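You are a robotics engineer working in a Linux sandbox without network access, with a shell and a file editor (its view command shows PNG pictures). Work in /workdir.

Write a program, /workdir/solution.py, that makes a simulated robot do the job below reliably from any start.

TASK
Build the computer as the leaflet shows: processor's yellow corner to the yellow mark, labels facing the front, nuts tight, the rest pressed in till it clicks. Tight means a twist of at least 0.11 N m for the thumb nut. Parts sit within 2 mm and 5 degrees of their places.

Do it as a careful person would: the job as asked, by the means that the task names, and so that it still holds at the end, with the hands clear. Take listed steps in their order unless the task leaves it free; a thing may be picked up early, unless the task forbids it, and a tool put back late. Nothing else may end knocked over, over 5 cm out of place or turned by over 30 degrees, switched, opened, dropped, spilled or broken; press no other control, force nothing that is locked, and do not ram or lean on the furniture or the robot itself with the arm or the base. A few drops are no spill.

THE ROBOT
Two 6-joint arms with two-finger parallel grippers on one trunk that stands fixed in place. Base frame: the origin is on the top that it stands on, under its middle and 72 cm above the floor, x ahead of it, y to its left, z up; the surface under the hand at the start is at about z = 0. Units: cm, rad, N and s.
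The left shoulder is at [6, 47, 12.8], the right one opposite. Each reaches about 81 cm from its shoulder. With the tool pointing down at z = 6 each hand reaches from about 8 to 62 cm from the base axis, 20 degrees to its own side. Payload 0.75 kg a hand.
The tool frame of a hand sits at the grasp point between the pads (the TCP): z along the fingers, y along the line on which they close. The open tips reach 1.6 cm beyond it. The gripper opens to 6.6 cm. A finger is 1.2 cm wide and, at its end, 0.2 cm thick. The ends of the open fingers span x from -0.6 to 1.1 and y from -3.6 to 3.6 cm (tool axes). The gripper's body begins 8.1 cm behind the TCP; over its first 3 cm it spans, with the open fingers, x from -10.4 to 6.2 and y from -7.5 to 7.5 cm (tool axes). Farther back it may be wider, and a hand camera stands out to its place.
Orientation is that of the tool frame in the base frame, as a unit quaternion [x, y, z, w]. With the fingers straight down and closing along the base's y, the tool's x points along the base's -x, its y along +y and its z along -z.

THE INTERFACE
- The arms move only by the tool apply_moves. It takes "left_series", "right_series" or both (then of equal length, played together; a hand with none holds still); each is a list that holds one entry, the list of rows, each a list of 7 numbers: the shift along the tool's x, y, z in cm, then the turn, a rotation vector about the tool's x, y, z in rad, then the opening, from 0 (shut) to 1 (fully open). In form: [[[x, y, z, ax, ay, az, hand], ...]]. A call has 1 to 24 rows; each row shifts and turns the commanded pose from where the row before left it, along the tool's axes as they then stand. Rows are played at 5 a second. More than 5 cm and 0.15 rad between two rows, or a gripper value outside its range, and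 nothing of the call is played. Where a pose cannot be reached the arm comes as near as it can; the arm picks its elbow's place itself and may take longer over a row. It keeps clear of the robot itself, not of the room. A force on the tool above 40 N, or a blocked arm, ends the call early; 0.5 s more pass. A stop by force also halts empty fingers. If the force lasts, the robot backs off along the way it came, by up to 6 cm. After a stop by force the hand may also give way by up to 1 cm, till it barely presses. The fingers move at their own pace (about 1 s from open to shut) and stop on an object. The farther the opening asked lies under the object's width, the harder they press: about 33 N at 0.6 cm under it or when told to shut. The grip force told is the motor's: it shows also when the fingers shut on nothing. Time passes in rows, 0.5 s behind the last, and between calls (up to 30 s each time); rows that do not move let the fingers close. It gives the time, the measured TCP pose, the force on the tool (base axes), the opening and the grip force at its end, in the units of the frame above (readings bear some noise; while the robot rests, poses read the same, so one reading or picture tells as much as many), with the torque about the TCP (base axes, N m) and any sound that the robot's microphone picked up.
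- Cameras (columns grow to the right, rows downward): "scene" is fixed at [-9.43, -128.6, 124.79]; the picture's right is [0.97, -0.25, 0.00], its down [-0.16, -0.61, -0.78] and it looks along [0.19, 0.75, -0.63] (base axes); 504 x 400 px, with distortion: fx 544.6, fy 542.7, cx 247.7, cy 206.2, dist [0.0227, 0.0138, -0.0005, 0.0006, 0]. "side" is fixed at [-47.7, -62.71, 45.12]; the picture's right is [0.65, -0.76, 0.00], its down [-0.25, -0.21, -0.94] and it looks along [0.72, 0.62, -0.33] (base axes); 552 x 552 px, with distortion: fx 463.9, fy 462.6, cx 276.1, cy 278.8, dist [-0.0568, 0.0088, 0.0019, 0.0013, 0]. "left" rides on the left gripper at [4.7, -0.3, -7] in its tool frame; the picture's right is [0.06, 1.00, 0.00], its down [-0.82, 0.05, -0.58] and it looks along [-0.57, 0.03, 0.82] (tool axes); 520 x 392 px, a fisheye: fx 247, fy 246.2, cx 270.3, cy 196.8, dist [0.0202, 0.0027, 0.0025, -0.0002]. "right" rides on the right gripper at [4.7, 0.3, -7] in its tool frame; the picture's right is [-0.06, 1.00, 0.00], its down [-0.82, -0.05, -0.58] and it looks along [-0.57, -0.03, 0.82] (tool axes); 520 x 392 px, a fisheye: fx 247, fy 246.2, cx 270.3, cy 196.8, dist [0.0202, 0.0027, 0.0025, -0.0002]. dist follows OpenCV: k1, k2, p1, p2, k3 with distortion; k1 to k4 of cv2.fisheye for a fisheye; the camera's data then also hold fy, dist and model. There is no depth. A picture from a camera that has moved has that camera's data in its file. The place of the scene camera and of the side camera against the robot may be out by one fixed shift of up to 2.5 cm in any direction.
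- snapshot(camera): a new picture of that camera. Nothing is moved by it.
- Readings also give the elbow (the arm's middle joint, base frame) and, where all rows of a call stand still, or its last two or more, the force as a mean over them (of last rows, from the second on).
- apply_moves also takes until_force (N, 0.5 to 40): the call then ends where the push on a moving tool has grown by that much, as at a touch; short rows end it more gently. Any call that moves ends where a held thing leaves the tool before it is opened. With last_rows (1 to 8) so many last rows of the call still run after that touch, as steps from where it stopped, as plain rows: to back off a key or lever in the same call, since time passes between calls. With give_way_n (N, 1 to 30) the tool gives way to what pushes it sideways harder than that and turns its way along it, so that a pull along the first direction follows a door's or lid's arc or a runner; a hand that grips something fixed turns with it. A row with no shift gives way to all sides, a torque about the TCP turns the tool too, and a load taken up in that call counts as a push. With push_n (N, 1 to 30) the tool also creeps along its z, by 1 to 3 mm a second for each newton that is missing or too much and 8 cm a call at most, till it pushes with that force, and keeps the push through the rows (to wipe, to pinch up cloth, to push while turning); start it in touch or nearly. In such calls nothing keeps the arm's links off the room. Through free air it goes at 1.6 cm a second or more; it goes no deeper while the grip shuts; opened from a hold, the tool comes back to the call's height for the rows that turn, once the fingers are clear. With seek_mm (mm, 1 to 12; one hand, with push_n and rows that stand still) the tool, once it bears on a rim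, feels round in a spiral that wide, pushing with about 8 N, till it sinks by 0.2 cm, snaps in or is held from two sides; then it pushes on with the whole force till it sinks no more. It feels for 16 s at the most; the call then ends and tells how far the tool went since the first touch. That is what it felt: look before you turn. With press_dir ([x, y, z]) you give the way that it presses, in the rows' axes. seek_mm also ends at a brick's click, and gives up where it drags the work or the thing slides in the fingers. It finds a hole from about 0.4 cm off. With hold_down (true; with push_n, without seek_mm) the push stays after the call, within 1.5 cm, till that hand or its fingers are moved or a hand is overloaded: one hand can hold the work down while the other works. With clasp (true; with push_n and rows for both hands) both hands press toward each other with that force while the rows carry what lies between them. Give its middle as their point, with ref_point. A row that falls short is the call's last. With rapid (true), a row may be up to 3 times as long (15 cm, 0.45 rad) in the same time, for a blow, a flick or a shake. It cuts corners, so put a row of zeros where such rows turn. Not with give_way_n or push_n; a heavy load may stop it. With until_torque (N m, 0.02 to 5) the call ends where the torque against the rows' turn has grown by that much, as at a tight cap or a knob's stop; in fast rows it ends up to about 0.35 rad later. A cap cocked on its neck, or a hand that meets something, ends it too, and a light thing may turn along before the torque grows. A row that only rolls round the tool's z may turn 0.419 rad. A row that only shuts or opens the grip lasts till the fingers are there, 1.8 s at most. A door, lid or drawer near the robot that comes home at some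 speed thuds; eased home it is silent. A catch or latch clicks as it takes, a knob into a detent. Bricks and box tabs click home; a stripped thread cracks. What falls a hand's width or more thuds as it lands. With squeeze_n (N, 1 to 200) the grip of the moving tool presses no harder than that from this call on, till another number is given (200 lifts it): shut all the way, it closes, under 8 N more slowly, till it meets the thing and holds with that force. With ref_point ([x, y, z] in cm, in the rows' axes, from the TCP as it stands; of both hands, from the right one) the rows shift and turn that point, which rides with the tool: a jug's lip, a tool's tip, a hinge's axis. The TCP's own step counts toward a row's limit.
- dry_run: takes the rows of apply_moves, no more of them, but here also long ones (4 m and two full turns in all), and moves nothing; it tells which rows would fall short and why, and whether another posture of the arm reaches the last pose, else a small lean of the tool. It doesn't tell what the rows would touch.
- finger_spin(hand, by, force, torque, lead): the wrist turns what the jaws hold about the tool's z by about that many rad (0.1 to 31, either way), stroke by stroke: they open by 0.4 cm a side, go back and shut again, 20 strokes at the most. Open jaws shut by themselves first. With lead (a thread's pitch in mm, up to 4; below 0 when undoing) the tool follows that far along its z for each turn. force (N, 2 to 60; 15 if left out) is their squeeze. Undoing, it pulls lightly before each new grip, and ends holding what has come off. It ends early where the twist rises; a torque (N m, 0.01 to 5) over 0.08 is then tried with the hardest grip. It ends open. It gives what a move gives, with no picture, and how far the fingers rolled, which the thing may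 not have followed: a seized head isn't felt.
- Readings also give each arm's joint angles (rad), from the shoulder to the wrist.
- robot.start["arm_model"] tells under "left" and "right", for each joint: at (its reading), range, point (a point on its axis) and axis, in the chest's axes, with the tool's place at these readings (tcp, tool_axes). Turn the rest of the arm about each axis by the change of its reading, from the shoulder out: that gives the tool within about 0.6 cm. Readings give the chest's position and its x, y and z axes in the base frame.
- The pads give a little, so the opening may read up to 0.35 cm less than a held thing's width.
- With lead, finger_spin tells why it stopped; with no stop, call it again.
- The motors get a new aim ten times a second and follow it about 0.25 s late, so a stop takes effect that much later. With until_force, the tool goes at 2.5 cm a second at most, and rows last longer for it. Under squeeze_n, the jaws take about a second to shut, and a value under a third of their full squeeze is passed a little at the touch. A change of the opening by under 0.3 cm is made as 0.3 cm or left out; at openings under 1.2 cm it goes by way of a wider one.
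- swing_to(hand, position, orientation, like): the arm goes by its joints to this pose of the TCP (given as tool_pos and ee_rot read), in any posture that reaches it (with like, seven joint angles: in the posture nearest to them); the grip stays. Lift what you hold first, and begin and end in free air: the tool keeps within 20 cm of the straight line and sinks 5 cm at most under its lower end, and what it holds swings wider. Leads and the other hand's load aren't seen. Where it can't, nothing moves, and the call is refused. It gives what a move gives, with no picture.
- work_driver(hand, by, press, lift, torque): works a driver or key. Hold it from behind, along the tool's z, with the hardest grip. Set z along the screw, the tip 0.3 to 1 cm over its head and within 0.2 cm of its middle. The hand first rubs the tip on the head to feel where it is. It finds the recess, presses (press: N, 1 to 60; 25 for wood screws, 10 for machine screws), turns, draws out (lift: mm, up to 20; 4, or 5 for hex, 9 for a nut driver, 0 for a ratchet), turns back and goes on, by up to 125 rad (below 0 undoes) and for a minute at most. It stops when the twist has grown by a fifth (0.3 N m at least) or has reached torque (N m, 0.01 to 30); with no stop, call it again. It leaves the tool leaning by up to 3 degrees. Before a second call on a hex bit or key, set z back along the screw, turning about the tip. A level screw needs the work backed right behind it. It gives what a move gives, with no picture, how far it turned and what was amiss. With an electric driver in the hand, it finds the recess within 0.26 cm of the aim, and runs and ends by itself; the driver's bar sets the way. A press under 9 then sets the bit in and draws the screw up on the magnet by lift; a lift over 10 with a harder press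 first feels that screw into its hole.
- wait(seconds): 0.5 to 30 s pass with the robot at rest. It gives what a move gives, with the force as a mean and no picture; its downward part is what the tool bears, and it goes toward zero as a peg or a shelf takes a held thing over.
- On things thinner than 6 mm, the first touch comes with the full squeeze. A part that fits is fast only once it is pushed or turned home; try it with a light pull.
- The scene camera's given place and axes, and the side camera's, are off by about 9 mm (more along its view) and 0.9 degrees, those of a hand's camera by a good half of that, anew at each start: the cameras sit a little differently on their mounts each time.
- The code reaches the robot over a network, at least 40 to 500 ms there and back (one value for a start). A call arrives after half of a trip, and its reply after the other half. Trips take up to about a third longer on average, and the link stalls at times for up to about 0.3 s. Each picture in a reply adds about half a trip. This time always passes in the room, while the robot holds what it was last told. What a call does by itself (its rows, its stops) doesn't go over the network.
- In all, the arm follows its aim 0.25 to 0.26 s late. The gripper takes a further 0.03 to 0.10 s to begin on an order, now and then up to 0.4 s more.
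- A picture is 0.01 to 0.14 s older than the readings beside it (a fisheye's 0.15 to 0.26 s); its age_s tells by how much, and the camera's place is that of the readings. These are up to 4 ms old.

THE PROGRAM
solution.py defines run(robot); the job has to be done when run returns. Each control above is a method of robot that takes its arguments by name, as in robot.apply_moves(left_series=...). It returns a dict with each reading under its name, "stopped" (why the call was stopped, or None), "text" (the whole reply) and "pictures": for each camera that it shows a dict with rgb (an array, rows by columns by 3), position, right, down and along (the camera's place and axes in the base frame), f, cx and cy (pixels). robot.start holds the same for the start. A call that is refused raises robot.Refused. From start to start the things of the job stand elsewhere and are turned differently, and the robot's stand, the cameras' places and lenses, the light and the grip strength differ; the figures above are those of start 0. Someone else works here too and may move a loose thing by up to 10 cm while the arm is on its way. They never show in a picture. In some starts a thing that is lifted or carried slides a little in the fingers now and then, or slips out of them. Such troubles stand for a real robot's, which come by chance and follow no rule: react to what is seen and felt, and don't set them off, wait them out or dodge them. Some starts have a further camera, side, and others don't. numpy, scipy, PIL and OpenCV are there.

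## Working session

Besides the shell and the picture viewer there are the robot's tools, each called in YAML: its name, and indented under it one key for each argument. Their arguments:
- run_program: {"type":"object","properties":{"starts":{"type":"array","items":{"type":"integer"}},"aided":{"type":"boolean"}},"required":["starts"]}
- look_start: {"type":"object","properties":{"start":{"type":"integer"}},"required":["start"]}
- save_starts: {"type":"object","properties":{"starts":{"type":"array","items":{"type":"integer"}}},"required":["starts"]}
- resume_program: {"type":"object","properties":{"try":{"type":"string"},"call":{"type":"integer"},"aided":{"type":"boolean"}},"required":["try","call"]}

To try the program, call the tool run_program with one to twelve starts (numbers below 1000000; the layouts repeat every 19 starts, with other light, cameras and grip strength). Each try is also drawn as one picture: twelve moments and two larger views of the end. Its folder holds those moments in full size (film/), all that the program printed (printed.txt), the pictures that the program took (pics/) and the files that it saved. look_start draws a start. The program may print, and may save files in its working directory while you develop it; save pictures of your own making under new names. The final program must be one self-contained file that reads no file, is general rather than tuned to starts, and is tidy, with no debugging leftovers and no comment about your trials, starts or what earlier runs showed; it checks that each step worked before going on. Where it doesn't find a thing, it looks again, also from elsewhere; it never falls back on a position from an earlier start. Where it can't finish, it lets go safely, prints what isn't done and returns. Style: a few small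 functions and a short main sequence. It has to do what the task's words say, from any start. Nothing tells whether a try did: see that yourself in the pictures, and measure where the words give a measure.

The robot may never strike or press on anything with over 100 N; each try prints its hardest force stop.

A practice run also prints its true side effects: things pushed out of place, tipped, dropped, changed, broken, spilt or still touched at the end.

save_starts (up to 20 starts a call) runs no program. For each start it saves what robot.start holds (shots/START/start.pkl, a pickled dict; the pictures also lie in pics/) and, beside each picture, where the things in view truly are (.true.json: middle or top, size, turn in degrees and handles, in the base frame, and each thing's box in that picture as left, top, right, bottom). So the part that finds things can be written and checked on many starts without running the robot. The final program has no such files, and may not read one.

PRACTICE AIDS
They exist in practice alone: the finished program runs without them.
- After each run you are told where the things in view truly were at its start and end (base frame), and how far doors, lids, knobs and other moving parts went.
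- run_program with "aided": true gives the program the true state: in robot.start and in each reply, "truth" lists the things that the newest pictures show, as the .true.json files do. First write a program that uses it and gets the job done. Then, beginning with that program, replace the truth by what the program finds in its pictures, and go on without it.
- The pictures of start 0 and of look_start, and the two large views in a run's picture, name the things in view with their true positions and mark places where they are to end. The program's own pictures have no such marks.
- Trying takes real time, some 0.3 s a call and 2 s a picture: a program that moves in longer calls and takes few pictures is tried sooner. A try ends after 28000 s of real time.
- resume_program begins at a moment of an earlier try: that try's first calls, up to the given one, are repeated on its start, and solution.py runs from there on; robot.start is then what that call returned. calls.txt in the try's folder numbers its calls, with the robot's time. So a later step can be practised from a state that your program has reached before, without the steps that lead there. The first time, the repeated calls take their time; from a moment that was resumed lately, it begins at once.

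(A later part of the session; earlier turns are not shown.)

```bash
cd /workdir; cat src/plan.py src/cell.py
```

```text
from finder import *


# ---------------------------------------------------------------- choosing grasps

GAPS, GAP_COSTS = (0.8, 0.45, 0.2, -0.1), np.array([[0], [0.4], [1.5], [np.inf]])


def held_at(part):
    return part.holder.tool @ part.holder.trim @ part.at


def strain(arm, q):
    """A cost for postures near the arm's limits."""
    read = q - arm.offset.value
    margin = np.minimum(read - JOINT_LOW, JOINT_HIGH - read)
    cost = ((1 - margin / (0.3, 0.15, 0.7, 0.5, 0.2, 0.3)).clip(0) ** 2).sum(-1) * 3 + 0.15 * read[..., 3] ** 2
    return np.where(arm.reaches(q), cost, np.inf)


def access(cell, arm, tools, widths, ground, lift, touch=0.3):
    """For tool poses at which fingers close or open: a cost, and how far (a side) they can be open.

    The hand must be able to rise by lift; touch is how much too low the tips may be for what is under them.
    """
    q = arm.ik(tools)
    cost = np.max([strain(arm, q), strain(arm, arm.ik(shift(z=lift) @ tools)), strain(arm, arm.ik(tools @ shift(z=-min(lift, 3))))], 0)
    cost, gap = cost + np.where(tools[:, 2, 2] < 0.1, 6 * (1 + tools[:, 2, 2]), np.inf), np.zeros(len(tools))
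    tried = np.flatnonzero(np.isfinite(cost))
    if len(tried):
        rooms = [np.minimum(*(cell.room(arm, at, ground, np.minimum(widths[tried] + 2 * g, FULL_WIDTH), [], loaded=False)
                              for at in (q[tried], arm.ik(tools[tried] @ shift(z=-1.6))))) for g in GAPS]
        rooms = np.minimum.accumulate(rooms[::-1])[::-1]
        costs = np.where(rooms > -0.3 - touch / 2, 6 * (0.3 - rooms).clip(0) + 50 * (-rooms - touch).clip(0), np.inf) + GAP_COSTS
        cost[tried], gap[tried] = cost[tried] + costs.min(0), np.take(GAPS, costs.argmin(0))
    return cost, gap


class Options:
    """How well an arm can use each grasp of a part at a pose, and under which of its like turns."""

    def __init__(self, cell, arm, part, at, lift, touch):
        tools, widths, _ = part.grasps
        poses = at @ part.kind.alike
        cost, gap = (a.reshape(len(poses), -1) for a in access(
            cell, arm, (poses[:, None] @ tools).reshape(-1, 4, 4), np.tile(widths, len(poses)), cell.ground([part]), lift, touch))
        gap = np.minimum(gap, 0.2) if part.kind.lands else gap
        self.at, self.cost, self.gap = poses[cost.argmin(0)], cost.min(0), gap[cost.argmin(0), np.arange(len(tools))]


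def companions(part, one):
    """A cost for each grasp as the second hand's, while a hand holds by the given one."""
    tools, widths, costs = part.grasps
    clear = (outside(hand_shapes(tools[one], widths[one] + 1.2), hand_points(tools, widths + 1.2)) - 0.6 * HAND_PADS).min(1)
    back = (outside(hand_shapes(np.eye(4), widths.max()), carry(inv(tools) @ tools[one], HAND.frame_points(3.2))) - 0.8).min(1)
    return np.where((clear > 0.15) & (back > 0), 2 * (1.2 - clear).clip(0) + tools[:, :3, 2] @ tools[one, :3, 2] + 1, np.inf)


def meeting(cell, part, giver, held, taken):
    """A pose of the part in which two hands can hold it by the given grasps; None if there is none."""
    taker, n = cell.other(giver), 3000
    poses = pose(Rotation.random(n, random_state=RANDOM).as_matrix(), RANDOM.uniform((14, -8, 13), (34, 8, 24), (n, 3))) @ shift(*-part.shape.middle)
    joints = {arm: np.array([arm.ik(poses @ grasp @ shift(z=back)) for back in (0, -5)]) for arm, grasp in ((giver, held), (taker, taken))}
    cost = sum(strain(arm, q).max(0) for arm, q in joints.items()) + 0.1 * poses[:, 2, 3]
    tried = np.argsort(cost)[:np.isfinite(cost).sum()]
    for arm, ends in joints.items():
        for q in ends:
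            tried = tried[cell.room(arm, q[tried], cell.ground([part]), 4.0, [], 2.0, False) > 1] if len(tried) else tried
    return poses[tried[0]] if len(tried) else None


def chains(cell, part, first, last):
    """Sequences of (arm, grasp number) from the first costs to the last ones, with their costs."""
    costs = part.kind.grasps[2]
    mates = functools.cache(lambda one: companions(part, one))
    cheapest = lambda cost: [i for i in np.argsort(cost)[:8] if np.isfinite(cost[i])]
    for arm in cell.arms:
        total = first[arm] + last[arm] + 2 * costs
        yield from ((total[i], [(arm, i)]) for i in cheapest(total))
    if min(np.min(first[arm] + last[arm] + 2 * costs) for arm in cell.arms) < 10 or part.shape.high.max() < 3:
        return
    for arm in cell.arms:
        other = cell.other(arm)
        for i in cheapest(first[arm] + costs):
            total = first[arm][i] + costs[i] + mates(i) + last[other] + 2 * costs + 6
            yield from ((total[j], [(arm, i), (other, j)]) for j in cheapest(total)[:2])
            for k in cheapest(last[arm] + 2 * costs)[:3]:
                total = first[arm][i] + costs[i] + mates(i) + 0.3 * costs + mates(k) + last[arm][k] + 2 * costs[k] + 11
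                yield from ((total[j], [(arm, i), (other, j), (arm, k)]) for j in cheapest(total)[:1])


def bench(cell, part):
    """A free spot on the table between the arms, as a pose of the part standing there."""
    spots = np.mgrid[9:46:1.0, -26:27:1.0, 0:1].reshape(3, -1).T
    radii = np.arange(0, 11.0, 0.5)
    heights = cell.ground([part]).height(spots[:, None, None] + radii[:, None, None] * ROUND[:, :3, 0]).max(-1)
    low, tall = (0.5 * (~np.logical_or.accumulate(heights > limit, 1)).sum(1) for limit in (0.05, 7))
    far = np.max([np.linalg.norm(spots - arm.root * (1, 1, 0), axis=1) for arm in cell.arms], 0)
    return shift(*spots[np.argmax(np.minimum(low, part.shape.high.max() + 4.5) + tall - 0.25 * far)])


def on_bench(cell, part, turned):
    """The poses in which a part, turned as given, touches the bare table."""
    turned = pose(turned[..., :3, :3]).reshape(-1, 4, 4) @ shift(*-part.shape.middle)
    return bench(cell, part) @ pose(at=np.outer(-carry(turned, part.shape.corners)[..., 2].min(1), Z)) @ turned


def resting(cell, part):
    """A pose on the bare table to which the hand can take its part, as upright as may be."""
    arm, poses = part.holder, on_bench(cell, part, ROUND[:, None] @ np.r_[KEYED, DOWN @ SWIVELS[:36] @ part.at])
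    costs = access(cell, arm, poses @ inv(part.at), np.full(len(poses), arm.width), cell.ground([part]), 4)[0] + 8 * np.arccos(poses[:, 2, 2].clip(-1, 1))
    if not np.isfinite(costs.min()):
        raise Trouble(f"no place to put the {part.name} down")
    return poses[costs.argmin()]


class Plan:
    """The cheapest workable sequence of grasps that takes a part from one pose (None: from the hand) to another."""

    def __init__(self, cell, part, start, goal, rise):
        tools, self.cost, self.steepness = part.grasps[0], np.inf, 0
        picks = {arm: Options(cell, arm, part, start, 4, 0) for arm in cell.arms if start is not None}
        places = {arm: Options(cell, arm, part, goal, rise, 0.3) for arm in cell.arms}
        first = {arm: picks[arm].cost + part.dislikes() if picks else np.where((np.arange(len(tools)) == part.grasp) & (arm is part.holder), 0, np.inf) for arm in cell.arms}
        for cost, chain in sorted(chains(cell, part, first, {arm: places[arm].cost for arm in cell.arms}), key=lambda c: c[0])[:25]:
            if all(meeting(cell, part, giver, tools[i], tools[j]) is not None for (giver, i), (_, j) in itertools.pairwise(chain)):
                (taker, _), (placer, last) = chain[0], chain[-1]
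                self.cost, self.chain, self.pick, self.goal, self.gap = cost, chain, picks.get(taker), places[placer].at[last], places[placer].gap[last]
                self.steepness = -(self.goal @ tools[last])[2, 2]
                return


def releases(cell, part):
    """Poses in which a part may be let go over the table to stand there. One that has fallen over is tipped so far that it falls back."""
    lean = np.degrees(np.arccos(np.clip((held_at(part) if part.holder else part.at)[2, 2], -1, 1)))
    if lean < (60 if part.shape in (BEEPER, PROCESSOR, FAN) else 135):
        return on_bench(cell, part, ROUND[:24 // len(part.kind.alike):6])
    headings = turn(2, RANDOM.uniform(0, 60)) @ ROUND[::4, None]
    if part.shape not in (PROCESSOR, FAN):
        return on_bench(cell, part, headings @ turn(1, lean - 60))
    tipped = on_bench(cell, part, headings @ turn(1, 73 if part.shape is PROCESSOR else 64) @ SQUARE[:4 // len(part.kind.alike)])
    return np.concatenate([shift(z=drop) @ tipped for drop in (0.2, 1.5, 2.8)])


def pick_cost(cell, part, at):
    return min(Options(cell, arm, part, at, 4, 0).cost.min() for arm in cell.arms)


def drag_way(cell, part):
    """An arm, a pose of its shut fingers on top of a part, and a shift that makes the part much easier to take; None if there is none."""
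    ground, points, middle = cell.ground([part]), carry(part.at, part.shape.hull_points), carry(part.at, part.shape.middle)
    spot, steps = np.r_[middle[:2], cell.ground().height(middle)], np.linspace(0, 1, 15)[:, None]
    tools = shift(*spot) @ (ROUND[::2, None, None] @ SWIVELS[:4, None] @ ROUND[::2]).reshape(-1, 4, 4) @ DOWN @ shift(*-TIP)
    moves = np.concatenate([far * ROUND[:, :3, 0] for far in (3, 6, 10, 14)])
    bumps = (ground.height(points + (steps * moves[:, None])[:, :, None]) > points[:, 2] + 0.15).sum(-1)
    moves = moves[np.all(bumps <= bumps[:, :1], 1)]
    costs = np.array([pick_cost(cell, part, shift(*move) @ part.at) + 0.1 * np.linalg.norm(move) for move in moves])
    for move in moves[np.argsort(costs)[:np.sum(costs < pick_cost(cell, part, part.at) - 4)]]:
        ease = np.array([np.max([access(cell, arm, shift(*step * move) @ tools, np.zeros(len(tools)), ground, 3)[0] for step in steps[::2]], 0) for arm in cell.arms])
        if ease.min() < 9:
            side, number = np.unravel_index(ease.argmin(), ease.shape)
            note('    drag', move, np.sort(costs)[0], ease.min(), tools[number, :3, 2])  # dbg
            return cell.arms[side], tools[number], move
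    return None


def next_leg(cell, part):
    """A plan that takes a part to its seat, or first to a free spot on the table where that makes it much easier."""
    seat, start = cell.board.at @ part.seat, None if part.holder else part.at
    best = direct = Plan(cell, part, start, seat, part.kind.entry + 2)
    cost = direct.cost - 1.0 + 20 * (part.shape is NUT and direct.steepness < 0.9)
    onward = functools.cache(lambda yaw: Plan(cell, part, on_bench(cell, part, turn(2, yaw))[0], seat, part.kind.entry + 2).cost)
    for release in releases(cell, part) if cost > 3 and part.kind.stands else ():
        first, tipped = Plan(cell, part, start, release, 3), release[2, 2] < 0.99
        total = first.cost + (release[2, 3] - 3 if tipped else onward(heading(release)) if first.cost < cost else 0)
        if total < cost:
            best, cost = first, total
    if not np.isfinite(best.cost) and start is not None:
        ways = lambda stop: sum(np.isfinite(Options(cell, arm, part, stop, 4, 0).cost).sum() for arm in cell.arms)
        stops = sorted(on_bench(cell, part, turn(2, RANDOM.uniform(0, 60)) @ ROUND[::4] @ start), key=ways, reverse=True)
        best = next((plan for stop in stops if np.isfinite((plan := Plan(cell, part, start, stop, 3)).cost)), best)
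    if not np.isfinite(best.cost):
        raise Trouble(f"no way to hold the {part.name}")
    return best, best is direct
from parts import *


# ---------------------------------------------------------------- the work cell: what is known, and moving and looking in it

class Cell:
    def __init__(self, robot):
        self.robot, self.arms = robot, [Arm(robot, side) for side in ("left", "right")]
        self.fingers = {arm: [Finger(arm.side, sign) for sign in (1, -1)] for arm in self.arms}
        self.stand, self.desk, self.leaflet, self.board, self.tray, self.rack, self.haze = self.bodies = [
            Body(name, shape) for name, shape in dict(stand=STAND, desk=DESK, leaflet=LEAFLET, board=BOARD, tray=TRAY, rack=RACK, haze=HAZE).items()]
        self.stand.put(np.eye(4), 1)
        self.mapped, self.steps = (None, None), leaflet_steps(self.tray, self.rack)
        self.parts = [part for step in self.steps for part in step]
        self.bodies += self.parts

    def other(self, arm):
        return self.arms[arm is self.arms[0]]

    def lying(self, but=()):
        return [(body.shape, body.at) for body in self.bodies if body.base is not None and not body.holder and body not in but]

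    def ground(self, but=()):
        placed = self.lying(but)
        key = np.round([at for _, at in placed], 2).tobytes()
        if key != self.mapped[0]:
            self.mapped = key, Ground(placed)
        return self.mapped[1]

    def figure(self, arm, q=None):
        """An arm and its load as (shape, pose) pairs."""
        q = arm.joints if q is None else q
        tool = arm.fk(q)
        return limbs(arm, q, arm.width, tool) + ([(arm.load.shape, tool @ arm.load.at)] if arm.load else [])

    def room(self, *arguments, **options):
        return self.rooms(*arguments, **options).min(0)

    def rooms(self, arm, q, ground, width=None, others=None, drop=0.0, loaded=True):
        """For each row of joints, how far the arm and its load stay from the room and its own foot, and how far from the other arm."""
        tools, joints, axes = arm.frames(q)
        forearm = joints[:, 2:3] + np.linspace(0, 1, 9)[:, None] * (joints[:, 3:4] - joints[:, 2:3])
        points, pads = [hand_points(tools, arm.width if width is None else width), forearm], [HAND_PADS, np.full(9, 1.5)]
        if arm.load and loaded:
            points.append(carry(tools @ arm.load.at, arm.load.shape.hull_points))
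            pads.append(np.zeros(points[-1].shape[1]))
        points, pads = np.concatenate(points, 1), np.concatenate(pads)
        out = (ground.room(points - np.reshape(drop, (-1, 1, 1)) * Z) - pads).min(1)
        corner = joints[:, 2] + 0.2 * np.cross(joints[:, 2] - joints[:, 1], axes[:, 1])
        around = np.concatenate([forearm, corner[:, None]], 1)[:, None] + 2.5 * np.r_[np.eye(3), -Z[None]][:, None]
        from_foot = np.hypot((np.linalg.norm((points - arm.shoulder)[..., :2], axis=-1) - 9).clip(0), points[..., 2] - 5.5)
        out = np.min([out, ground.room(around).min((1, 2)) - 1.3, from_foot.min(1) - 3.5], 0)
        others = self.figure(self.other(arm)) if others is None else others
        beside = np.minimum((outside(others, points) - pads).min(1), outside(others, forearm).min(1) - 5) if others else out + 9
        return np.array([out, beside])

    def route(self, arm, goal):
        """A free way of the joints to the goal, by way of raised poses where needed; None if there is none."""
        if not np.all(np.isfinite(goal)):
            return None
        ground, ends = self.ground(), np.array([arm.joints, goal])
        tools, tight = arm.fk(ends), np.maximum(self.rooms(arm, ends, ground), [(-9, -0.8), (-9, 0)])
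        stops = [[q] for q in ends]
        for tool, vias in zip(tools, stops):
            back = unit((arm.shoulder - tool[:3, 3]) * (1, 1, 0))
            tries = arm.ik(np.array([shift(*(up * Z + inward * back - out * tool[:3, 2])) @ tool for up, inward, out in (
                (5, 0, 0), (0, 0, 5), (10, 0, 0), (8, 4, 0), (16, 0, 0), (14, 8, 0), (5, 0, 10), (22, 10, 0), (10, 18, 0))]))
            vias += list(tries[arm.reaches(tries) & (tries[:, 2] > 0.5)])

        @functools.cache
        def free(a, b):
            path = arm.swept(np.array(a), np.array(b), 1.5)
            spots = arm.fk(path)[:, :3, 3]
            gone = np.linalg.norm(spots[:, None] - tools[:, :3, 3], axis=-1) + 6 * np.abs(path[:, None] - ends).max(-1)
            needed = np.minimum((tight[:, None] + 0.05 * gone).min(-1) - 0.2, 1.0)
            return np.all(self.rooms(arm, path, ground, drop=np.minimum(0.25 * gone.min(1), 2.5)) > needed)

        ways = [[ends[0], a, b, goal] for a in stops[0] for b in stops[1]] + [[ends[0], a, arm.ik(park(arm)), b, goal] for a in stops[0] for b in stops[1]]
        for way in sorted(ways, key=lambda way: np.abs(np.diff(way, axis=0) * (3, 3, 3, 1, 1, 1)).max(1).sum()):
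            legs = [(a, b) for a, b in itertools.pairwise(way) if np.any(a != b)]
            if all(free(tuple(a), tuple(b)) for a, b in legs):
                return np.concatenate([part for a, b in legs for part in (arm.swept(a, b), [b])] or [[goal]])
        return None

    def go(self, arm, goal):
        path = self.route(arm, goal)
        if path is None and not self.other(arm).load:
            self.clear_away(self.other(arm))
            path = self.route(arm, goal)
        if path is None:
            raise Trouble(f"no free way for the {arm.side} arm")
        arm.trim = np.eye(4)
        if not arm.follow(path):
            raise Trouble(f"the {arm.side} arm was stopped: {arm.reply['stopped']}")

    def clear_away(self, arm):
        path = self.route(arm, arm.ik(park(arm)))
        if path is not None and apart(arm.tool, park(arm))[0] > 2:
            arm.follow(path)

    def widen(self, arm):
        """Opens the fingers as far as there is room."""
        widths = np.linspace(FULL_WIDTH, arm.width, 5)
        rooms = self.room(arm, np.tile(arm.joints, (5, 1)), self.ground(), widths)
        width = widths[np.argmax(rooms > min(rooms[-1] - 0.01, 0.3))]
        if width > arm.width + 0.4:
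            arm.grip(width)

    def free_hand(self, arm):
        """Readies a hand for looking: open, and with the other arm out of the way."""
        self.clear_away(self.other(arm))
        self.widen(arm)

    def shoot(self, *arms):
        reply = self.robot.wait(seconds=0.5)
        for arm in self.arms:
            arm.take(reply)
        stances = {arm.side: Stance(arm) for arm in self.arms}
        return [Shot(arm.side, stances).expose(self.robot.snapshot(camera=arm.side)["pictures"][arm.side]) for arm in arms]

    def viewpoints(self, arm, targets, near, far, others, count=70, lowest=22):
        """Joints of random free poses whose camera looks at one of the targets."""
        n = 2500
        look = np.einsum("nij,njk->nik", rot(1, RANDOM.uniform(-0.75, -0.1, n)), rot(0, RANDOM.uniform(-0.2, 0.2, n)))[..., 2]
        turned = rot(2, RANDOM.uniform(-np.pi, np.pi, n)) @ rot(1, RANDOM.uniform(-1.1, 0.9, n)) @ rot(0, RANDOM.normal(0, 0.3, n)) @ DOWN[:3, :3]
        reach = (turned @ (arm.mount[:3, 3] + look * RANDOM.uniform(near, far, (n, 1)))[..., None])[..., 0]
        q = arm.ik(pose(turned, targets[RANDOM.integers(len(targets), size=n)] - reach))
        q = q[arm.reaches(q) & (q[:, 2] > 0.6) & (np.abs(q[:, 3]) < 1.9) & ((turned @ look[..., None])[:, 2, 0] < -np.sin(np.radians(lowest)))][:4 * count]
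        return q[self.room(arm, q, self.ground(), FULL_WIDTH, others, 1.5) > 1.0][:count] if len(q) else q

    def in_sight(self, arm, q, points, placed):
        """Which of the points the camera would see with the arm at q."""
        camera = arm.fk(q) @ arm.mount
        sight = points - camera[:3, 3]
        far = np.linalg.norm(sight, axis=1)
        free = trace(placed + hand_shapes(arm.fk(q), FULL_WIDTH), camera[:3, 3], sight / far[:, None])[0] > far - 0.3
        return free & arm.lens.inside(arm.lens.project(sight @ camera[:3, :3]), 15), sight

    def reachable(self, arm, choices, merits):
        """The best of some rows of joints to which there is a free way."""
        for number in np.argsort(merits)[::-1][:8]:
            if np.isfinite(merits[number]) and self.route(arm, choices[number]) is not None:
                return choices[number]
        raise Trouble(f"no place for the {arm.side} hand to go")

    def look_from(self, arm, q):
        self.go(arm, q)
        self.widen(arm)
        return self.shoot(arm)[0]


def park(arm):
    side = np.sign(arm.root[1])
    return shift(27, 40 * side, 24) @ turn(2, -50 * side) @ DOWN


HAZE = Shape(box("unknown", -5, 75, -60, 60, 0, 13), Solid("unknown", [(x, y, z) for x, z in ((42, 0), (58, 28), (75, 28), (75, 0)) for y in (-32, 42)]))
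```

```bash
cd /workdir; cat src/work.py
```

```text
from plan import *

import builtins; mark = lambda cell, tag: builtins.MARK(cell, tag)  # dbg


# ---------------------------------------------------------------- taking, passing and carrying parts

PAD = TIP - 0.4 * Z


def reach(arm, goal, step=2.5, exact=0.05):
    """Moves the tool straight to a pose, allowing for the error seen in the last pictures; it may touch down a little short of it."""
    goal, bias, heights = goal @ inv(arm.trim), arm.bias, []
    slack = np.clip(30 * arm.scatter(arm.joints)[2] - 0.12, 0, 0.2)
    for attempt in range(7):
        played = arm.line(goal, step)
        (far, angle), within = apart(arm.tool, goal), exact + 0.008 * attempt
        heights.append((arm.tool - goal)[2, 3] - slack)
        if played and far < 2 * within + slack / 2 and angle < 15 * within and np.hypot(*(arm.tool - goal)[:2, 3]) < within:
            return
        if not played or (attempt and min(heights) > 0.08 and sum(heights) > 0.5 and heights[-1] > heights[-2] - 0.1):
            note('    blocked', np.array(heights), (arm.tool - goal)[:3, 3], arm.reply['stopped'])  # dbg
            arm.bias = bias * played
            arm.relax()
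            if played and heights[-1] < 0.38:
                return
            raise Trouble(f"the {arm.side} hand was held up")


def press_in(arm, home, most, aside=(0, 0)):
    """Presses down toward a tool pose, harder and harder, until there is a click or the fingers slip past it or aside.

    It begins by so much aside, and so draws what it touches to the middle.
    """
    force = 0
    while force <= most and not arm.clicked and (height := (arm.tool - home)[2, 3]) > -0.25:
        if force > 8 and np.hypot(*(arm.tool - home)[:2, 3]) > 0.35 + np.hypot(*aside) / 2:
            break
        played = arm.line(shift(*np.multiply(aside, force < 8), height - 0.15) @ home, push=-force * Z)
        note(f"  {force}N {(arm.tool - home)[:3, 3]}", 'CLICK' * arm.clicked, arm.reply['stopped'] or '', end='')  # dbg
        force += 4 * (height - (arm.tool - home)[2, 3] < 0.1) if played else 99
    note('')  # dbg
    arm.relax(4 * arm.clicked)


def hold(arm, part, at, loose):
    part.put(at, loose, 0.04, loose, 0.015, loose / 3, 0.015, holder=arm, pivot=PAD)
    arm.load, part.proofs = part, []


def close_on(arm, part, number, grasp):
    """Shuts the fingers on a part, which centres it between them; tells whether they hold it."""
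    width, at = part.kind.grasps[1][number], held_at(part) if part.holder else part.at
    arm.grip(0)
    if not width - 0.5 < arm.width < width + 0.25:
        note('    width', arm.width)  # dbg
        arm.grip(arm.width + 1.2)
        return False
    hold(arm, part, from_twist(to_twist(inv(arm.tool @ arm.trim) @ at @ grasp) * (1, 0, 1, 0, 1, 0)) @ inv(grasp), 0.15)
    part.grasp = number
    return True


def withdraw(arm):
    """Backs the open fingers off along their length, or upward where that is not possible."""
    tool = arm.tool @ arm.trim
    for goal in (tool @ shift(z=-3.5), shift(z=3.5) @ tool, tool @ shift(z=-2)):
        if np.all(np.isfinite(arm.straight(goal))):
            return reach(arm, goal, 1.2, 1)


def let_go(arm, gap):
    """Opens the fingers by a gap a side and backs off; the part is taken to stay where it is."""
    part, at = arm.load, held_at(arm.load)
    arm.grip(arm.width + 0.15 + 2 * gap)
    arm.load = None
    part.put(at, 0.2, 0.05)
    withdraw(arm)


def ease_out(arm, part):
    """Draws a part up out of its slot, rocking it a little toward the middle of the holder; leaning the other way, it would wedge."""
    slot = carry(held_at(part), Z)
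    leans = np.outer(np.radians((3.5, 2, 0.5, 2)), np.r_[0, 0, 0, unit(np.cross(Z, part.mat.at[:3, 3] - slot))])
    poses = [shift(*slot + 0.16 * row * Z) @ from_twist(leans[row % 4]) @ shift(*-slot) @ arm.tool for row in range(14)]
    arm.follow(arm.ik(np.repeat(poses, 2, 0)))


def straddle(cell, arm, part, aim):
    """Lowers the open fingers around a part; where their tips come close to what it lies on, they feel their way down onto that."""
    def headroom(tool):
        points = hand_points(tool, arm.width)
        return (points[:, 2] - cell.ground([part]).height(points)).min()

    grounded = headroom(aim) < 0.1 and carry(aim, TIP)[2] < 0.9
    reach(arm, aim @ shift(z=-1.2), 1.2, 0.12)
    reach(arm, shift(z=0.25 if grounded else -0.05) @ aim, 1.5, 0.07)
    note('    straddle', round(headroom(aim), 2), (arm.tool @ arm.trim - aim)[:3, 3], end='')  # dbg
    if grounded:
        arm.clicked = False
        press_in(arm, shift(z=-0.2) @ aim @ inv(arm.trim), 4)
        part.put(shift(z=headroom(arm.tool @ arm.trim)) @ part.at, 0.3, 0.05)
    elif part.kind.lands and (arm.tool @ arm.trim - aim)[2, 3] > 0.04:
        reach(arm, shift(z=-0.1) @ aim, 1.5, 0.07)


def pick(cell, arm, part, shots, number, options):
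    """Takes a lying part by the numbered grasp and lifts it."""
    grasp, opening = part.kind.grasps[0][number], part.kind.grasps[1][number] + 2 * options.gap[number]
    aim, middle = options.at[number] @ grasp, carry(part.at, part.shape.middle)
    part.tried.append(number)
    cell.clear_away(cell.other(arm))
    arm.grip(opening)
    cell.go(arm, arm.ik(aim @ shift(z=-3)))
    cell.widen(arm)
    part.put(options.at[number], 0.3, 0.05)
    if refine(cell, shots + cell.shoot(arm), part)[1] < 0.45 or np.linalg.norm(carry(part.at, part.shape.middle) - middle) > 0.6:
        raise Trouble(f"the {part.name} is not where it was")
    part.put(min(part.at @ part.kind.alike, key=lambda at: apart(at @ grasp, aim)[1]), 0.3, 0.05)
    racked = part.mat and part.shape.high[2] > 1 and part.at[2, 2] > 0.8 and part in riders(cell, part.mat, part.mat.at)
    arm.grip(opening)
    straddle(cell, arm, part, part.at @ grasp)
    if not close_on(arm, part, number, grasp):
        withdraw(arm)
        raise Trouble(f"the {part.name} was missed")
    taken = arm.tool @ arm.trim
    if racked:
        ease_out(arm, part)
    arm.line(shift(z=4) @ taken @ inv(arm.trim), 1.0, 0 * Z)
    if (arm.tool @ arm.trim - taken)[2, 3] < 2.6 or (racked and in_place(cell, cell.shoot(arm), part.mat, 15)[0] < 0.4):
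        note('    lifted', (arm.tool @ arm.trim - taken)[:3, 3])  # dbg
        arm.line(taken @ inv(arm.trim), 0.5, 0 * Z)
        let_go(arm, options.gap[number])
        raise Trouble(f"the {part.name} is stuck")
    part.tried.pop()
    measure_held(cell, part, [arm], keep=True)


def search_hand(cell, shots, part):
    """Tries where a part may have slid to between the pads."""
    evidence, tool = [Evidence(shot, staged(shot, known(cell, [part]))) for shot in shots], part.holder.tool @ part.holder.trim
    slides = [tool @ shift(*PAD + RANDOM.normal(size=3) * (0.5, 0, 0.5)) @ turn(1, RANDOM.normal() * 12) @ shift(*-PAD) @ part.at for _ in range(300)]
    off = to_twist(shift(*-PAD) @ inv(tool) @ match(evidence, part.shape, np.array(slides), 0.2, 0.04)[0] @ inv(part.at) @ shift(*PAD))
    return shift(*PAD) @ from_twist(off * (1, 0, 1, 0, 1, 0)) @ shift(*-PAD) @ part.at


def measure_held(cell, part, arms, keep=False):
    """Measures how a part sits in the hand, also by the pictures kept of it unless it has slid since; gives the new ones."""
    arm, shots = part.holder, cell.shoot(*arms)
    if arm.width < part.kind.grasps[1][part.grasp] - 0.5:
        raise Trouble(f"the {part.name} has slipped out")

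    def test(reaches):
        return hits([outline for outline in measure(cell, part.proofs + shots, part, reaches) if outline.shot in shots], part)

    found, at = test((7, 4, 3, 2)), part.at
    for search in (False, True):
        if found.mean() < 0.6:
            steady = dict(vars(part))
            hold(arm, part, search_hand(cell, shots, part) if search else at, 0.4)
            slid = test((12, 7, 4, 3, 2))
            slid.sum() >= 1.25 * found.sum() + 12 and note('    slid?', search, found.sum(), len(found), slid.sum(), len(slid), to_twist(inv(at) @ part.at))  # dbg
            if slid.sum() < 1.25 * found.sum() + 12:
                vars(part).update(steady)
                slid = test((3, 2))
            found = slid
    part.proofs += shots * keep
    (keep or found.mean() < .6) and note('    held', found.sum(), len(found), carry(inv(part.at), TIP), to_twist(inv(part.at) @ inv(part.kind.grasps[0][part.grasp]))[3:] * 57)  # dbg
    if found.mean() < 0.25 and len(found) > 60:
        raise Trouble(f"the {part.name} is not seen in the hand")
    return shots


def watch(cell, part, shunned=()):
    """Takes the free hand to where its camera tells most of a held part."""
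    arm, watcher, foot = part.holder, cell.other(part.holder), held_at(part)[None, :3, 3]
    choices = np.concatenate([cell.viewpoints(watcher, foot, near, near + 8, cell.figure(arm) + list(shunned), 30, 15) for near in (13, 21, 29)])
    cell.go(watcher, telling(cell, watcher, part, choices, insight(cell, arm, None, part)))
    cell.widen(watcher)


def inspect(cell, part):
    """Measures a held part afresh, over the bare table."""
    arm = part.holder
    cell.clear_away(cell.other(arm))
    cell.go(arm, arm.ik(shift(z=4) @ resting(cell, part) @ inv(part.at)))
    watch(cell, part)
    hold(arm, part, part.at, 0.3)
    measure_held(cell, part, cell.arms, keep=True)
    cell.clear_away(cell.other(arm))


def hand_over(cell, part, number):
    """Passes the held part to the other hand, which takes it by the numbered grasp."""
    giver, taker = part.holder, cell.other(part.holder)
    grasp, width = (column[number] for column in part.kind.grasps[:2])
    at = meeting(cell, part, giver, inv(part.at), grasp)
    if at is None:
        raise Trouble(f"no place to pass the {part.name} on")
    cell.clear_away(taker)
    cell.go(giver, giver.ik(at @ inv(part.at)))
    taker.grip(width + 2.4)
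    cell.go(taker, taker.ik(held_at(part) @ grasp @ shift(z=-5)))
    for back, gap, exact in ((2.2, 1.2, 0.15), (0, 0.7, 0.1)):
        measure_held(cell, part, cell.arms)
        taker.grip(width + 2 * gap)
        reach(taker, held_at(part) @ grasp @ shift(z=-back), 1.2, exact)
    if not close_on(taker, part, number, grasp):
        withdraw(taker)
        raise Trouble(f"the {part.name} was missed in passing it on")
    giver.load = None
    giver.grip(giver.width + 1.4)
    withdraw(giver)
    measure_held(cell, part, cell.arms, keep=True)


def set_down(cell, part, at, gap):
    """Stands the held part on the table."""
    arm, tool = part.holder, at @ inv(part.at)
    cell.go(arm, arm.ik(shift(z=2.5) @ tool))
    reach(arm, shift(z=0.7) @ tool, 1.2, 0.2)
    arm.line(tool, 0.4, -2 * Z)
    let_go(arm, gap)
    part.grasp = part.grasp if at[2, 2] > 0.96 else None


def drag(cell, part, arm, tool, move):
    """Slides a part along the table, under the shut fingertips."""
    cell.clear_away(cell.other(arm))
    arm.grip(0)
    cell.go(arm, arm.ik(shift(z=3) @ tool))
    reach(arm, shift(z=0.5) @ tool, 1.0, 0.2)
    arm.clicked = False
    press_in(arm, tool, 4)
    arm.line(shift(*move - 0.05 * Z) @ arm.tool, 0.7, -8 * Z)
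    note('    dragged', (arm.tool - shift(*move) @ tool)[:3, 3], arm.reply[arm.side + '_contact_force'])  # dbg
    arm.relax()
    withdraw(arm)
    part.put(shift(*0.7 * move) @ part.at, 1, 0.2)


def make_room(cell, part):
    """Drags a part free that lies too tightly to be taken well, once the others of its step have had their turn; tells whether it did."""
    if part.holder or (part.at[2, 2] > 0.8 and not part.kind.stands) or pick_cost(cell, part, part.at) < (20 if part.kind.stands else 7):
        return False
    if part.attempts == 1:
        raise Trouble(f"the {part.name} lies too tightly")
    if way := drag_way(cell, part):
        drag(cell, part, *way)
    return bool(way)


# ---------------------------------------------------------------- fitting parts

def check_hold(part, planned):
    """Makes sure that a part sits in the hand about as by the planned grasp."""
    slide, angle = apart(planned @ shift(*TIP), inv(part.at) @ shift(*TIP))
    if slide > 0.8 or angle > 11:
        raise Trouble(f"the {part.name} has slid in the fingers")


def line_up(cell, part, seat, planned):
    """Brings a held part right over its seat (in the board's frame), watched by both cameras."""
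    arm, over = part.holder, lambda height: shift(z=part.kind.entry + height) @ cell.board.at @ seat @ inv(part.at)
    cell.go(arm, arm.ik(over(1.6)))
    watch(cell, part, cell.figure(arm, arm.ik(over(-part.kind.entry))))
    for attempt in range(6):
        shots = measure_held(cell, part, cell.arms)
        if not attempt and find_again(cell, shots, cell.board):
            raise Trouble("the board has been moved")
        check_hold(part, planned)
        off = to_twist(inv(over(0.35) @ part.at) @ held_at(part))
        if attempt and np.hypot(*off[:2]) < 0.05 + 0.01 * attempt and np.linalg.norm(off[3:]) < 0.015 + 0.002 * attempt:
            break
        reach(arm, over(0.35), 1.0)
    note('  lined', attempt, off[:3], np.degrees(off[3:]).round(1))  # dbg


def enter(arm, part, home):
    """Lowers a held part into the mouth of its socket, anew while it comes down aside."""
    for attempt in range(4):
        if attempt:
            reach(arm, shift(z=part.kind.entry + 0.35) @ home @ arm.trim, 1.0)
        arm.line(shift(z=max(part.kind.entry - 0.4, 0)) @ home, 0.5, 0 * Z)
        note('    entered', (arm.tool - home)[:3, 3], end='')  # dbg
        if arm.clicked or np.hypot(*(arm.tool - home)[:2, 3]) < part.kind.funnel + 0.02 * attempt:
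            break


def insert(cell, part, seat):
    """Pushes a lined-up part in as far as the hold allows, feeling to both sides for a narrow slot; takes it back if it stands on the rim."""
    arm, entry = part.holder, part.kind.entry
    arm.clicked = False
    for aside in (0, -0.03, 0.05, -0.08) if part.shape is MEMORY else (0,):
        home = cell.board.at @ shift(aside) @ seat @ inv(arm.trim @ part.at)
        enter(arm, part, home)
        press_in(arm, home, part.kind.push)
        if arm.clicked or entry < 0.5:
            return
    if part.kind.push > 12:
        measure_held(cell, part, cell.arms)
    off = to_twist(inv(cell.board.at @ seat) @ held_at(part))
    part.kind.push > 12 and note('    after', off * (1, 1, 1, 57, 57, 57))  # dbg
    if off[2] > entry - 0.17 or (part.shape is MEMORY and (part.attempts < 5 or abs(off[0]) > 0.13)):
        reach(arm, shift(z=1.5) @ arm.tool @ arm.trim, 1.0, 1)
        raise Trouble(f"the {part.name} did not go in")


def deliver(cell, part, shots):
    """Takes a part to its seat and fastens it, or takes it one leg nearer; tells whether it is fast."""
    if make_room(cell, part):
        return False
    plan, final = next_leg(cell, part)
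    note(part.name, ''.join(arm.side[0] for arm, _ in plan.chain), round(plan.cost, 1), 'tilt', round(np.degrees(np.arccos(min(plan.steepness, 1)))), '' if final else 'relay')  # dbg
    planned = part.grasps[0][plan.chain[-1][1]]
    if not part.holder:
        pick(cell, plan.chain[0][0], part, shots, plan.chain[0][1], plan.pick)
    for _, number in plan.chain[1:]:
        hand_over(cell, part, number)
    check_hold(part, planned)
    if not final:
        set_down(cell, part, plan.goal, plan.gap)
        return False
    seat = inv(cell.board.at) @ plan.goal
    line_up(cell, part, seat, planned)
    mark(cell, 'over')  # dbg
    arm, part.presses = part.holder, 0
    insert(cell, part, seat)
    let_go(arm, plan.gap)
    mark(cell, 'let')  # dbg
    return (arm.clicked and part.kind.presser is not None) or (part.kind.stands and fasten(cell, part))


def hover(cell, part, tools, width, rise):
    """Takes the better placed hand, open, to just above the best of some tool poses (part's frame); gives the arm and that pose."""
    poses = (seating(cell, part) @ part.kind.alike)[:, None] @ tools
    poses = shift(z=np.clip(offset(cell, part)[1], 0, part.kind.entry)) @ poses[poses[..., 2, 2] < -0.85]
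    costs = [access(cell, arm, cell.board.at @ poses, np.full(len(poses), width), cell.ground([part]), rise)[0] + 10 * poses[:, 2, 2] for arm in cell.arms]
    side, number = np.unravel_index(np.argmin(costs), np.shape(costs))
    if not np.isfinite(costs[side][number]):
        raise Trouble(f"no way to get at the {part.name}")
    arm = cell.arms[side]
    cell.clear_away(cell.other(arm))
    cell.go(arm, arm.ik(shift(z=rise) @ cell.board.at @ poses[number]))
    cell.widen(arm)
    shots = cell.shoot(arm)
    measure(cell, shots, None, (8, 5, 3, 2))
    if find_again(cell, shots, cell.board):
        raise Trouble("the board has been moved")
    return arm, cell.board.at @ poses[number]


def press_home(cell, part):
    """Presses a part that lies in its socket with two fingertips; tells whether it clicked, and cannot have done so leaning."""
    spot, axis, spread = part.kind.presser
    arm, aim = hover(cell, part, pose(np.roll(np.eye(3), axis - 1, 0), spot + 0.4 * Z) @ SWIVELS @ shift(*-TIP), spread, 2.8)
    aside = (carry(part.at, spot) - carry(cell.board.at @ seating(cell, part), spot))[:2]
    arm.grip(spread)
    reach(arm, shift(*aside) @ aim, 1.0, 0.1)
    arm.clicked = False
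    arm.line(shift(z=-0.4) @ arm.tool, 0.5, 0 * Z)
    press_in(arm, shift(z=part.seat[2, 3] + spot[2] - carry(aim, TIP)[2]) @ aim @ inv(arm.trim), 32, aside)
    withdraw(arm)
    part.presses += 1 + arm.clicked
    return arm.clicked and part.kind.stands


STROKE, FREE_TURN = 2.85, 33                    # rad: the wrist's roll to either side, and how far a nut turns well short of its seat
NUT_GRIP, NUT_OFFSET, NUT_CLEAR = 3.15, 0.28, 3.1   # cm: the tips' height on a nut, its distance from the roll axis in a firm grip, the opening


def take_nut(arm, aim, squeeze):
    """Winds the open hand back, high enough to clear the heat sink, and grips the head of a nut anew."""
    arm.grip(NUT_CLEAR)
    if (arm.tool - aim)[2, 3] < -0.24:
        arm.line(shift(z=0.3) @ arm.tool)
    arm.roll(-STROKE)
    for attempt in range(2):
        off = (arm.tool - aim)[:3, 3]
        if attempt or np.hypot(*off[:2]) > 0.16 or abs(off[2]) > 0.35:
            reach(arm, aim, 1.0, 0.09)
        arm.grip(0, squeeze_n=squeeze)
        if 1.55 < arm.width < 2.0 and abs((arm.tool - aim)[2, 3]) < 0.5:
            return
        arm.grip(NUT_CLEAR)
    raise Trouble("the thumb nut was missed")


def run_down(arm, part, head):
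    """Turns a nut by one stroke: quickly, or near its seat slowly and in a firm grip. Tells whether it met the seat."""
    near = part.turned > FREE_TURN
    take_nut(arm, head @ shift(x=-0.15 if near else -0.1), 200 if near else 22)
    arm.line(shift(z=-0.06) @ arm.tool, push=-2 * Z)
    if near:
        free = all(arm.roll(angle, 0.135, 2, until_torque=0.06) and arm.twist() < 0.12 for angle in (0, STROKE))
    else:
        free = arm.roll(STROKE, until_torque=0.06)
    part.turned += arm.read[5] + STROKE
    note(f"    {part.turned:.1f}{'' if free else '*'} {arm.width:.2f} {arm.tool[2, 3] - head[2, 3]:.2f}", end='')  # dbg
    if arm.width < 1.5:
        raise Trouble("the thumb nut slipped from the fingers")
    arm.relax()
    return not free


def twist_tight(arm):
    """Turns a seated nut on slowly, till the fingers slip on it; gives the twist (N m) that it took, less the wrist's friction."""
    twists = []
    for _ in range(9):
        arm.roll(arm.aim[5] + 0.08, 0.03, 2)
        twists.append(arm.twist() - 0.035)
    note('    twists', np.array(twists), arm.width)  # dbg
    return np.sort(twists)[-3:].mean()


def tighten(cell, part):
    """Takes a nut that stands on its stud from straight above and turns it, stroke by stroke; tells whether it is tight."""
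    arm, aim = hover(cell, part, shift(z=NUT_GRIP) @ np.array([turn(1, 0), turn(1, 3)]) @ DOWN @ shift(z=-TIP[2]), 1.77, 1.9)
    aim, travel, arm.trim = aim @ inv(arm.trim), aim[2, 3] - part.seat[2, 3] - NUT_GRIP - TIP[2], np.eye(4)
    aim = aim @ turn(2, np.degrees(arm.offset.value[5] - STROKE - arm.ik(aim)[5]))
    arm.grip(NUT_CLEAR)
    arm.roll(-STROKE)
    reach(arm, shift(z=1.4) @ aim, 1.0, 0.14)
    note('    lean', np.degrees(np.arccos(-aim[2, 2])).round(1), 'j3', arm.ik(aim)[2].round(2))  # dbg
    seated, firm = False, 0
    try:
        for _ in range(20):
            head = shift(z=-min(0.0105 * part.turned, travel)) @ aim
            if not seated:
                seated = run_down(arm, part, head)
                continue
            take_nut(arm, head @ shift(x=-NUT_OFFSET), 200)
            twist = twist_tight(arm)
            if arm.width < 1.5:
                raise Trouble("the thumb nut slipped from the fingers")
            seated, firm = twist > 0.06, firm + (twist > 0.125)
            if firm == 2:
                break
        part.turned *= seated
        return seated and firm > 0
    finally:
        arm.grip(NUT_CLEAR, squeeze_n=200)
        withdraw(arm)


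def fasten(cell, part):
    """Presses or screws home a part that lies loose at its seat; tells whether that was done."""
    return tighten(cell, part) if part.shape is NUT else part.kind.presser and press_home(cell, part)


def seating(cell, part):
    """The seat of a part in the board's frame, turned as the part lies."""
    return min(part.seat @ part.kind.alike, key=lambda seat: apart(cell.board.at @ seat, part.at)[1])


def offset(cell, part):
    """How a lying part is off its seat: sideways and upward (cm) and in angle (degrees)."""
    off = inv(cell.board.at @ seating(cell, part)) @ part.at
    return np.hypot(*off[:2, 3]), off[2, 3], np.degrees(np.arccos(min(off[2, 2], 1))) if part.kind.alike is ROUND else apart(off, np.eye(4))[1]


def advance(cell, part):
    """Takes the next step with a part, by where it is; tells whether it is built in."""
    if part.holder:
        inspect(cell, part)
        return deliver(cell, part, None)
    if part.turned:
        return tighten(cell, part)
    shots = pinpoint(cell, part)
    if part.shape is BEEPER and not part.presses:
        tell_ends(cell, part, shots)
    aside, up, angle = offset(cell, part)
    if aside < 3: note('  seen', np.array([aside, up, angle]))  # dbg
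    if part.kind.play:
        return np.all(np.less((aside, up, angle), part.kind.play)) or deliver(cell, part, shots)
    if part.presses > 1 and part.kind.presser and np.all(np.less((aside, up, angle), (0.2, 0.15, 5) if part.kind.stands else (0.3, 0.2, 4))):
        return True
    jammed = part.presses > 1 and up > 0.2 and part.shape is not COIN
    fits = aside < (0.7 if part.shape is COIN else 0.35) and up < part.kind.entry + 0.2 and angle < (10 if part.kind.stands else 4)
    return fasten(cell, part) if fits and not jammed else deliver(cell, part, shots)


def recover(cell):
    """Notes what has been lost from the hands, and backs them off from what they are close to."""
    for arm in cell.arms:
        part = arm.load
        if part and (arm.lost or arm.width < part.kind.grasps[1][part.grasp] - 0.5):
            part.put(shift(*held_at(part)[:2, 3]), 1)
            arm.load = None
        arm.lost = False
        if cell.room(arm, arm.joints[None], cell.ground()) < 1:
            with contextlib.suppress(Trouble):
                reach(arm, shift(z=2) @ arm.tool @ arm.trim, 1.0, 1) if arm.load else withdraw(arm)


def merge(cell, part):
    """Counts a part as a piece of the board. The heat sink has some play on its studs, and the fan's seat goes with it."""
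    at = seating(cell, part)
    if part.shape is SINK:
        at = at @ level(inv(cell.board.at @ at) @ part.at)
        next(fan for fan in cell.parts if fan.shape is FAN).seat = at @ shift(z=SINK_TOP)
    cell.board.shape, part.base = Shape(*cell.board.shape.solids, *[solid.moved(at) for solid in part.shape.solids]), None


def build(cell, step):
    """Builds in the parts of one step. One that cannot be taken waits for the others."""
    while step:
        part = step[0]
        part.attempts += 1
        builtins.CUR[0] = cell.parts.index(part)  # dbg
        if part.attempts > 14:
            raise Trouble(f"the {part.name} could not be built in")
        try:
            if part.holder and part.attempts % 4 == 0 and part.kind.stands:
                set_down(cell, part, resting(cell, part), 0.5)
            if advance(cell, part):
                merge(cell, step.pop(0))
                mark(cell, 'in')  # dbg
        except (Trouble, ValueError) as trouble:
            print(f"{part.name}: trying again, as {trouble}")
            isinstance(trouble, ValueError) and __import__('traceback').print_exc(limit=-4, file=__import__('sys').stdout)  # dbg
            note(f"!! {trouble}", [(arm.reply['stopped'] or '')[:70] for arm in cell.arms]); mark(cell, 'trouble')  # dbg
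            recover(cell)
            if not part.holder and part not in riders(cell, cell.board, cell.board.at):
                step.append(step.pop(0))


def retire(cell):
    """Empties both hands and takes them out of the way."""
    for arm in cell.arms:
        with contextlib.suppress(Trouble):
            if arm.load:
                set_down(cell, arm.load, resting(cell, arm.load), 0.5)
            cell.clear_away(arm)
            cell.widen(arm)


# ---------------------------------------------------------------- the job

def run(robot):
    cell = Cell(robot)
    try:
        survey(cell)
        for step in cell.steps:
            build(cell, step)
        print("All parts are built in.")
    except (Trouble, robot.Refused) as trouble:
        print(f"Stopping, as {trouble}. Not built in: {', '.join(part.name for step in cell.steps for part in step)}.")
    retire(cell)
```

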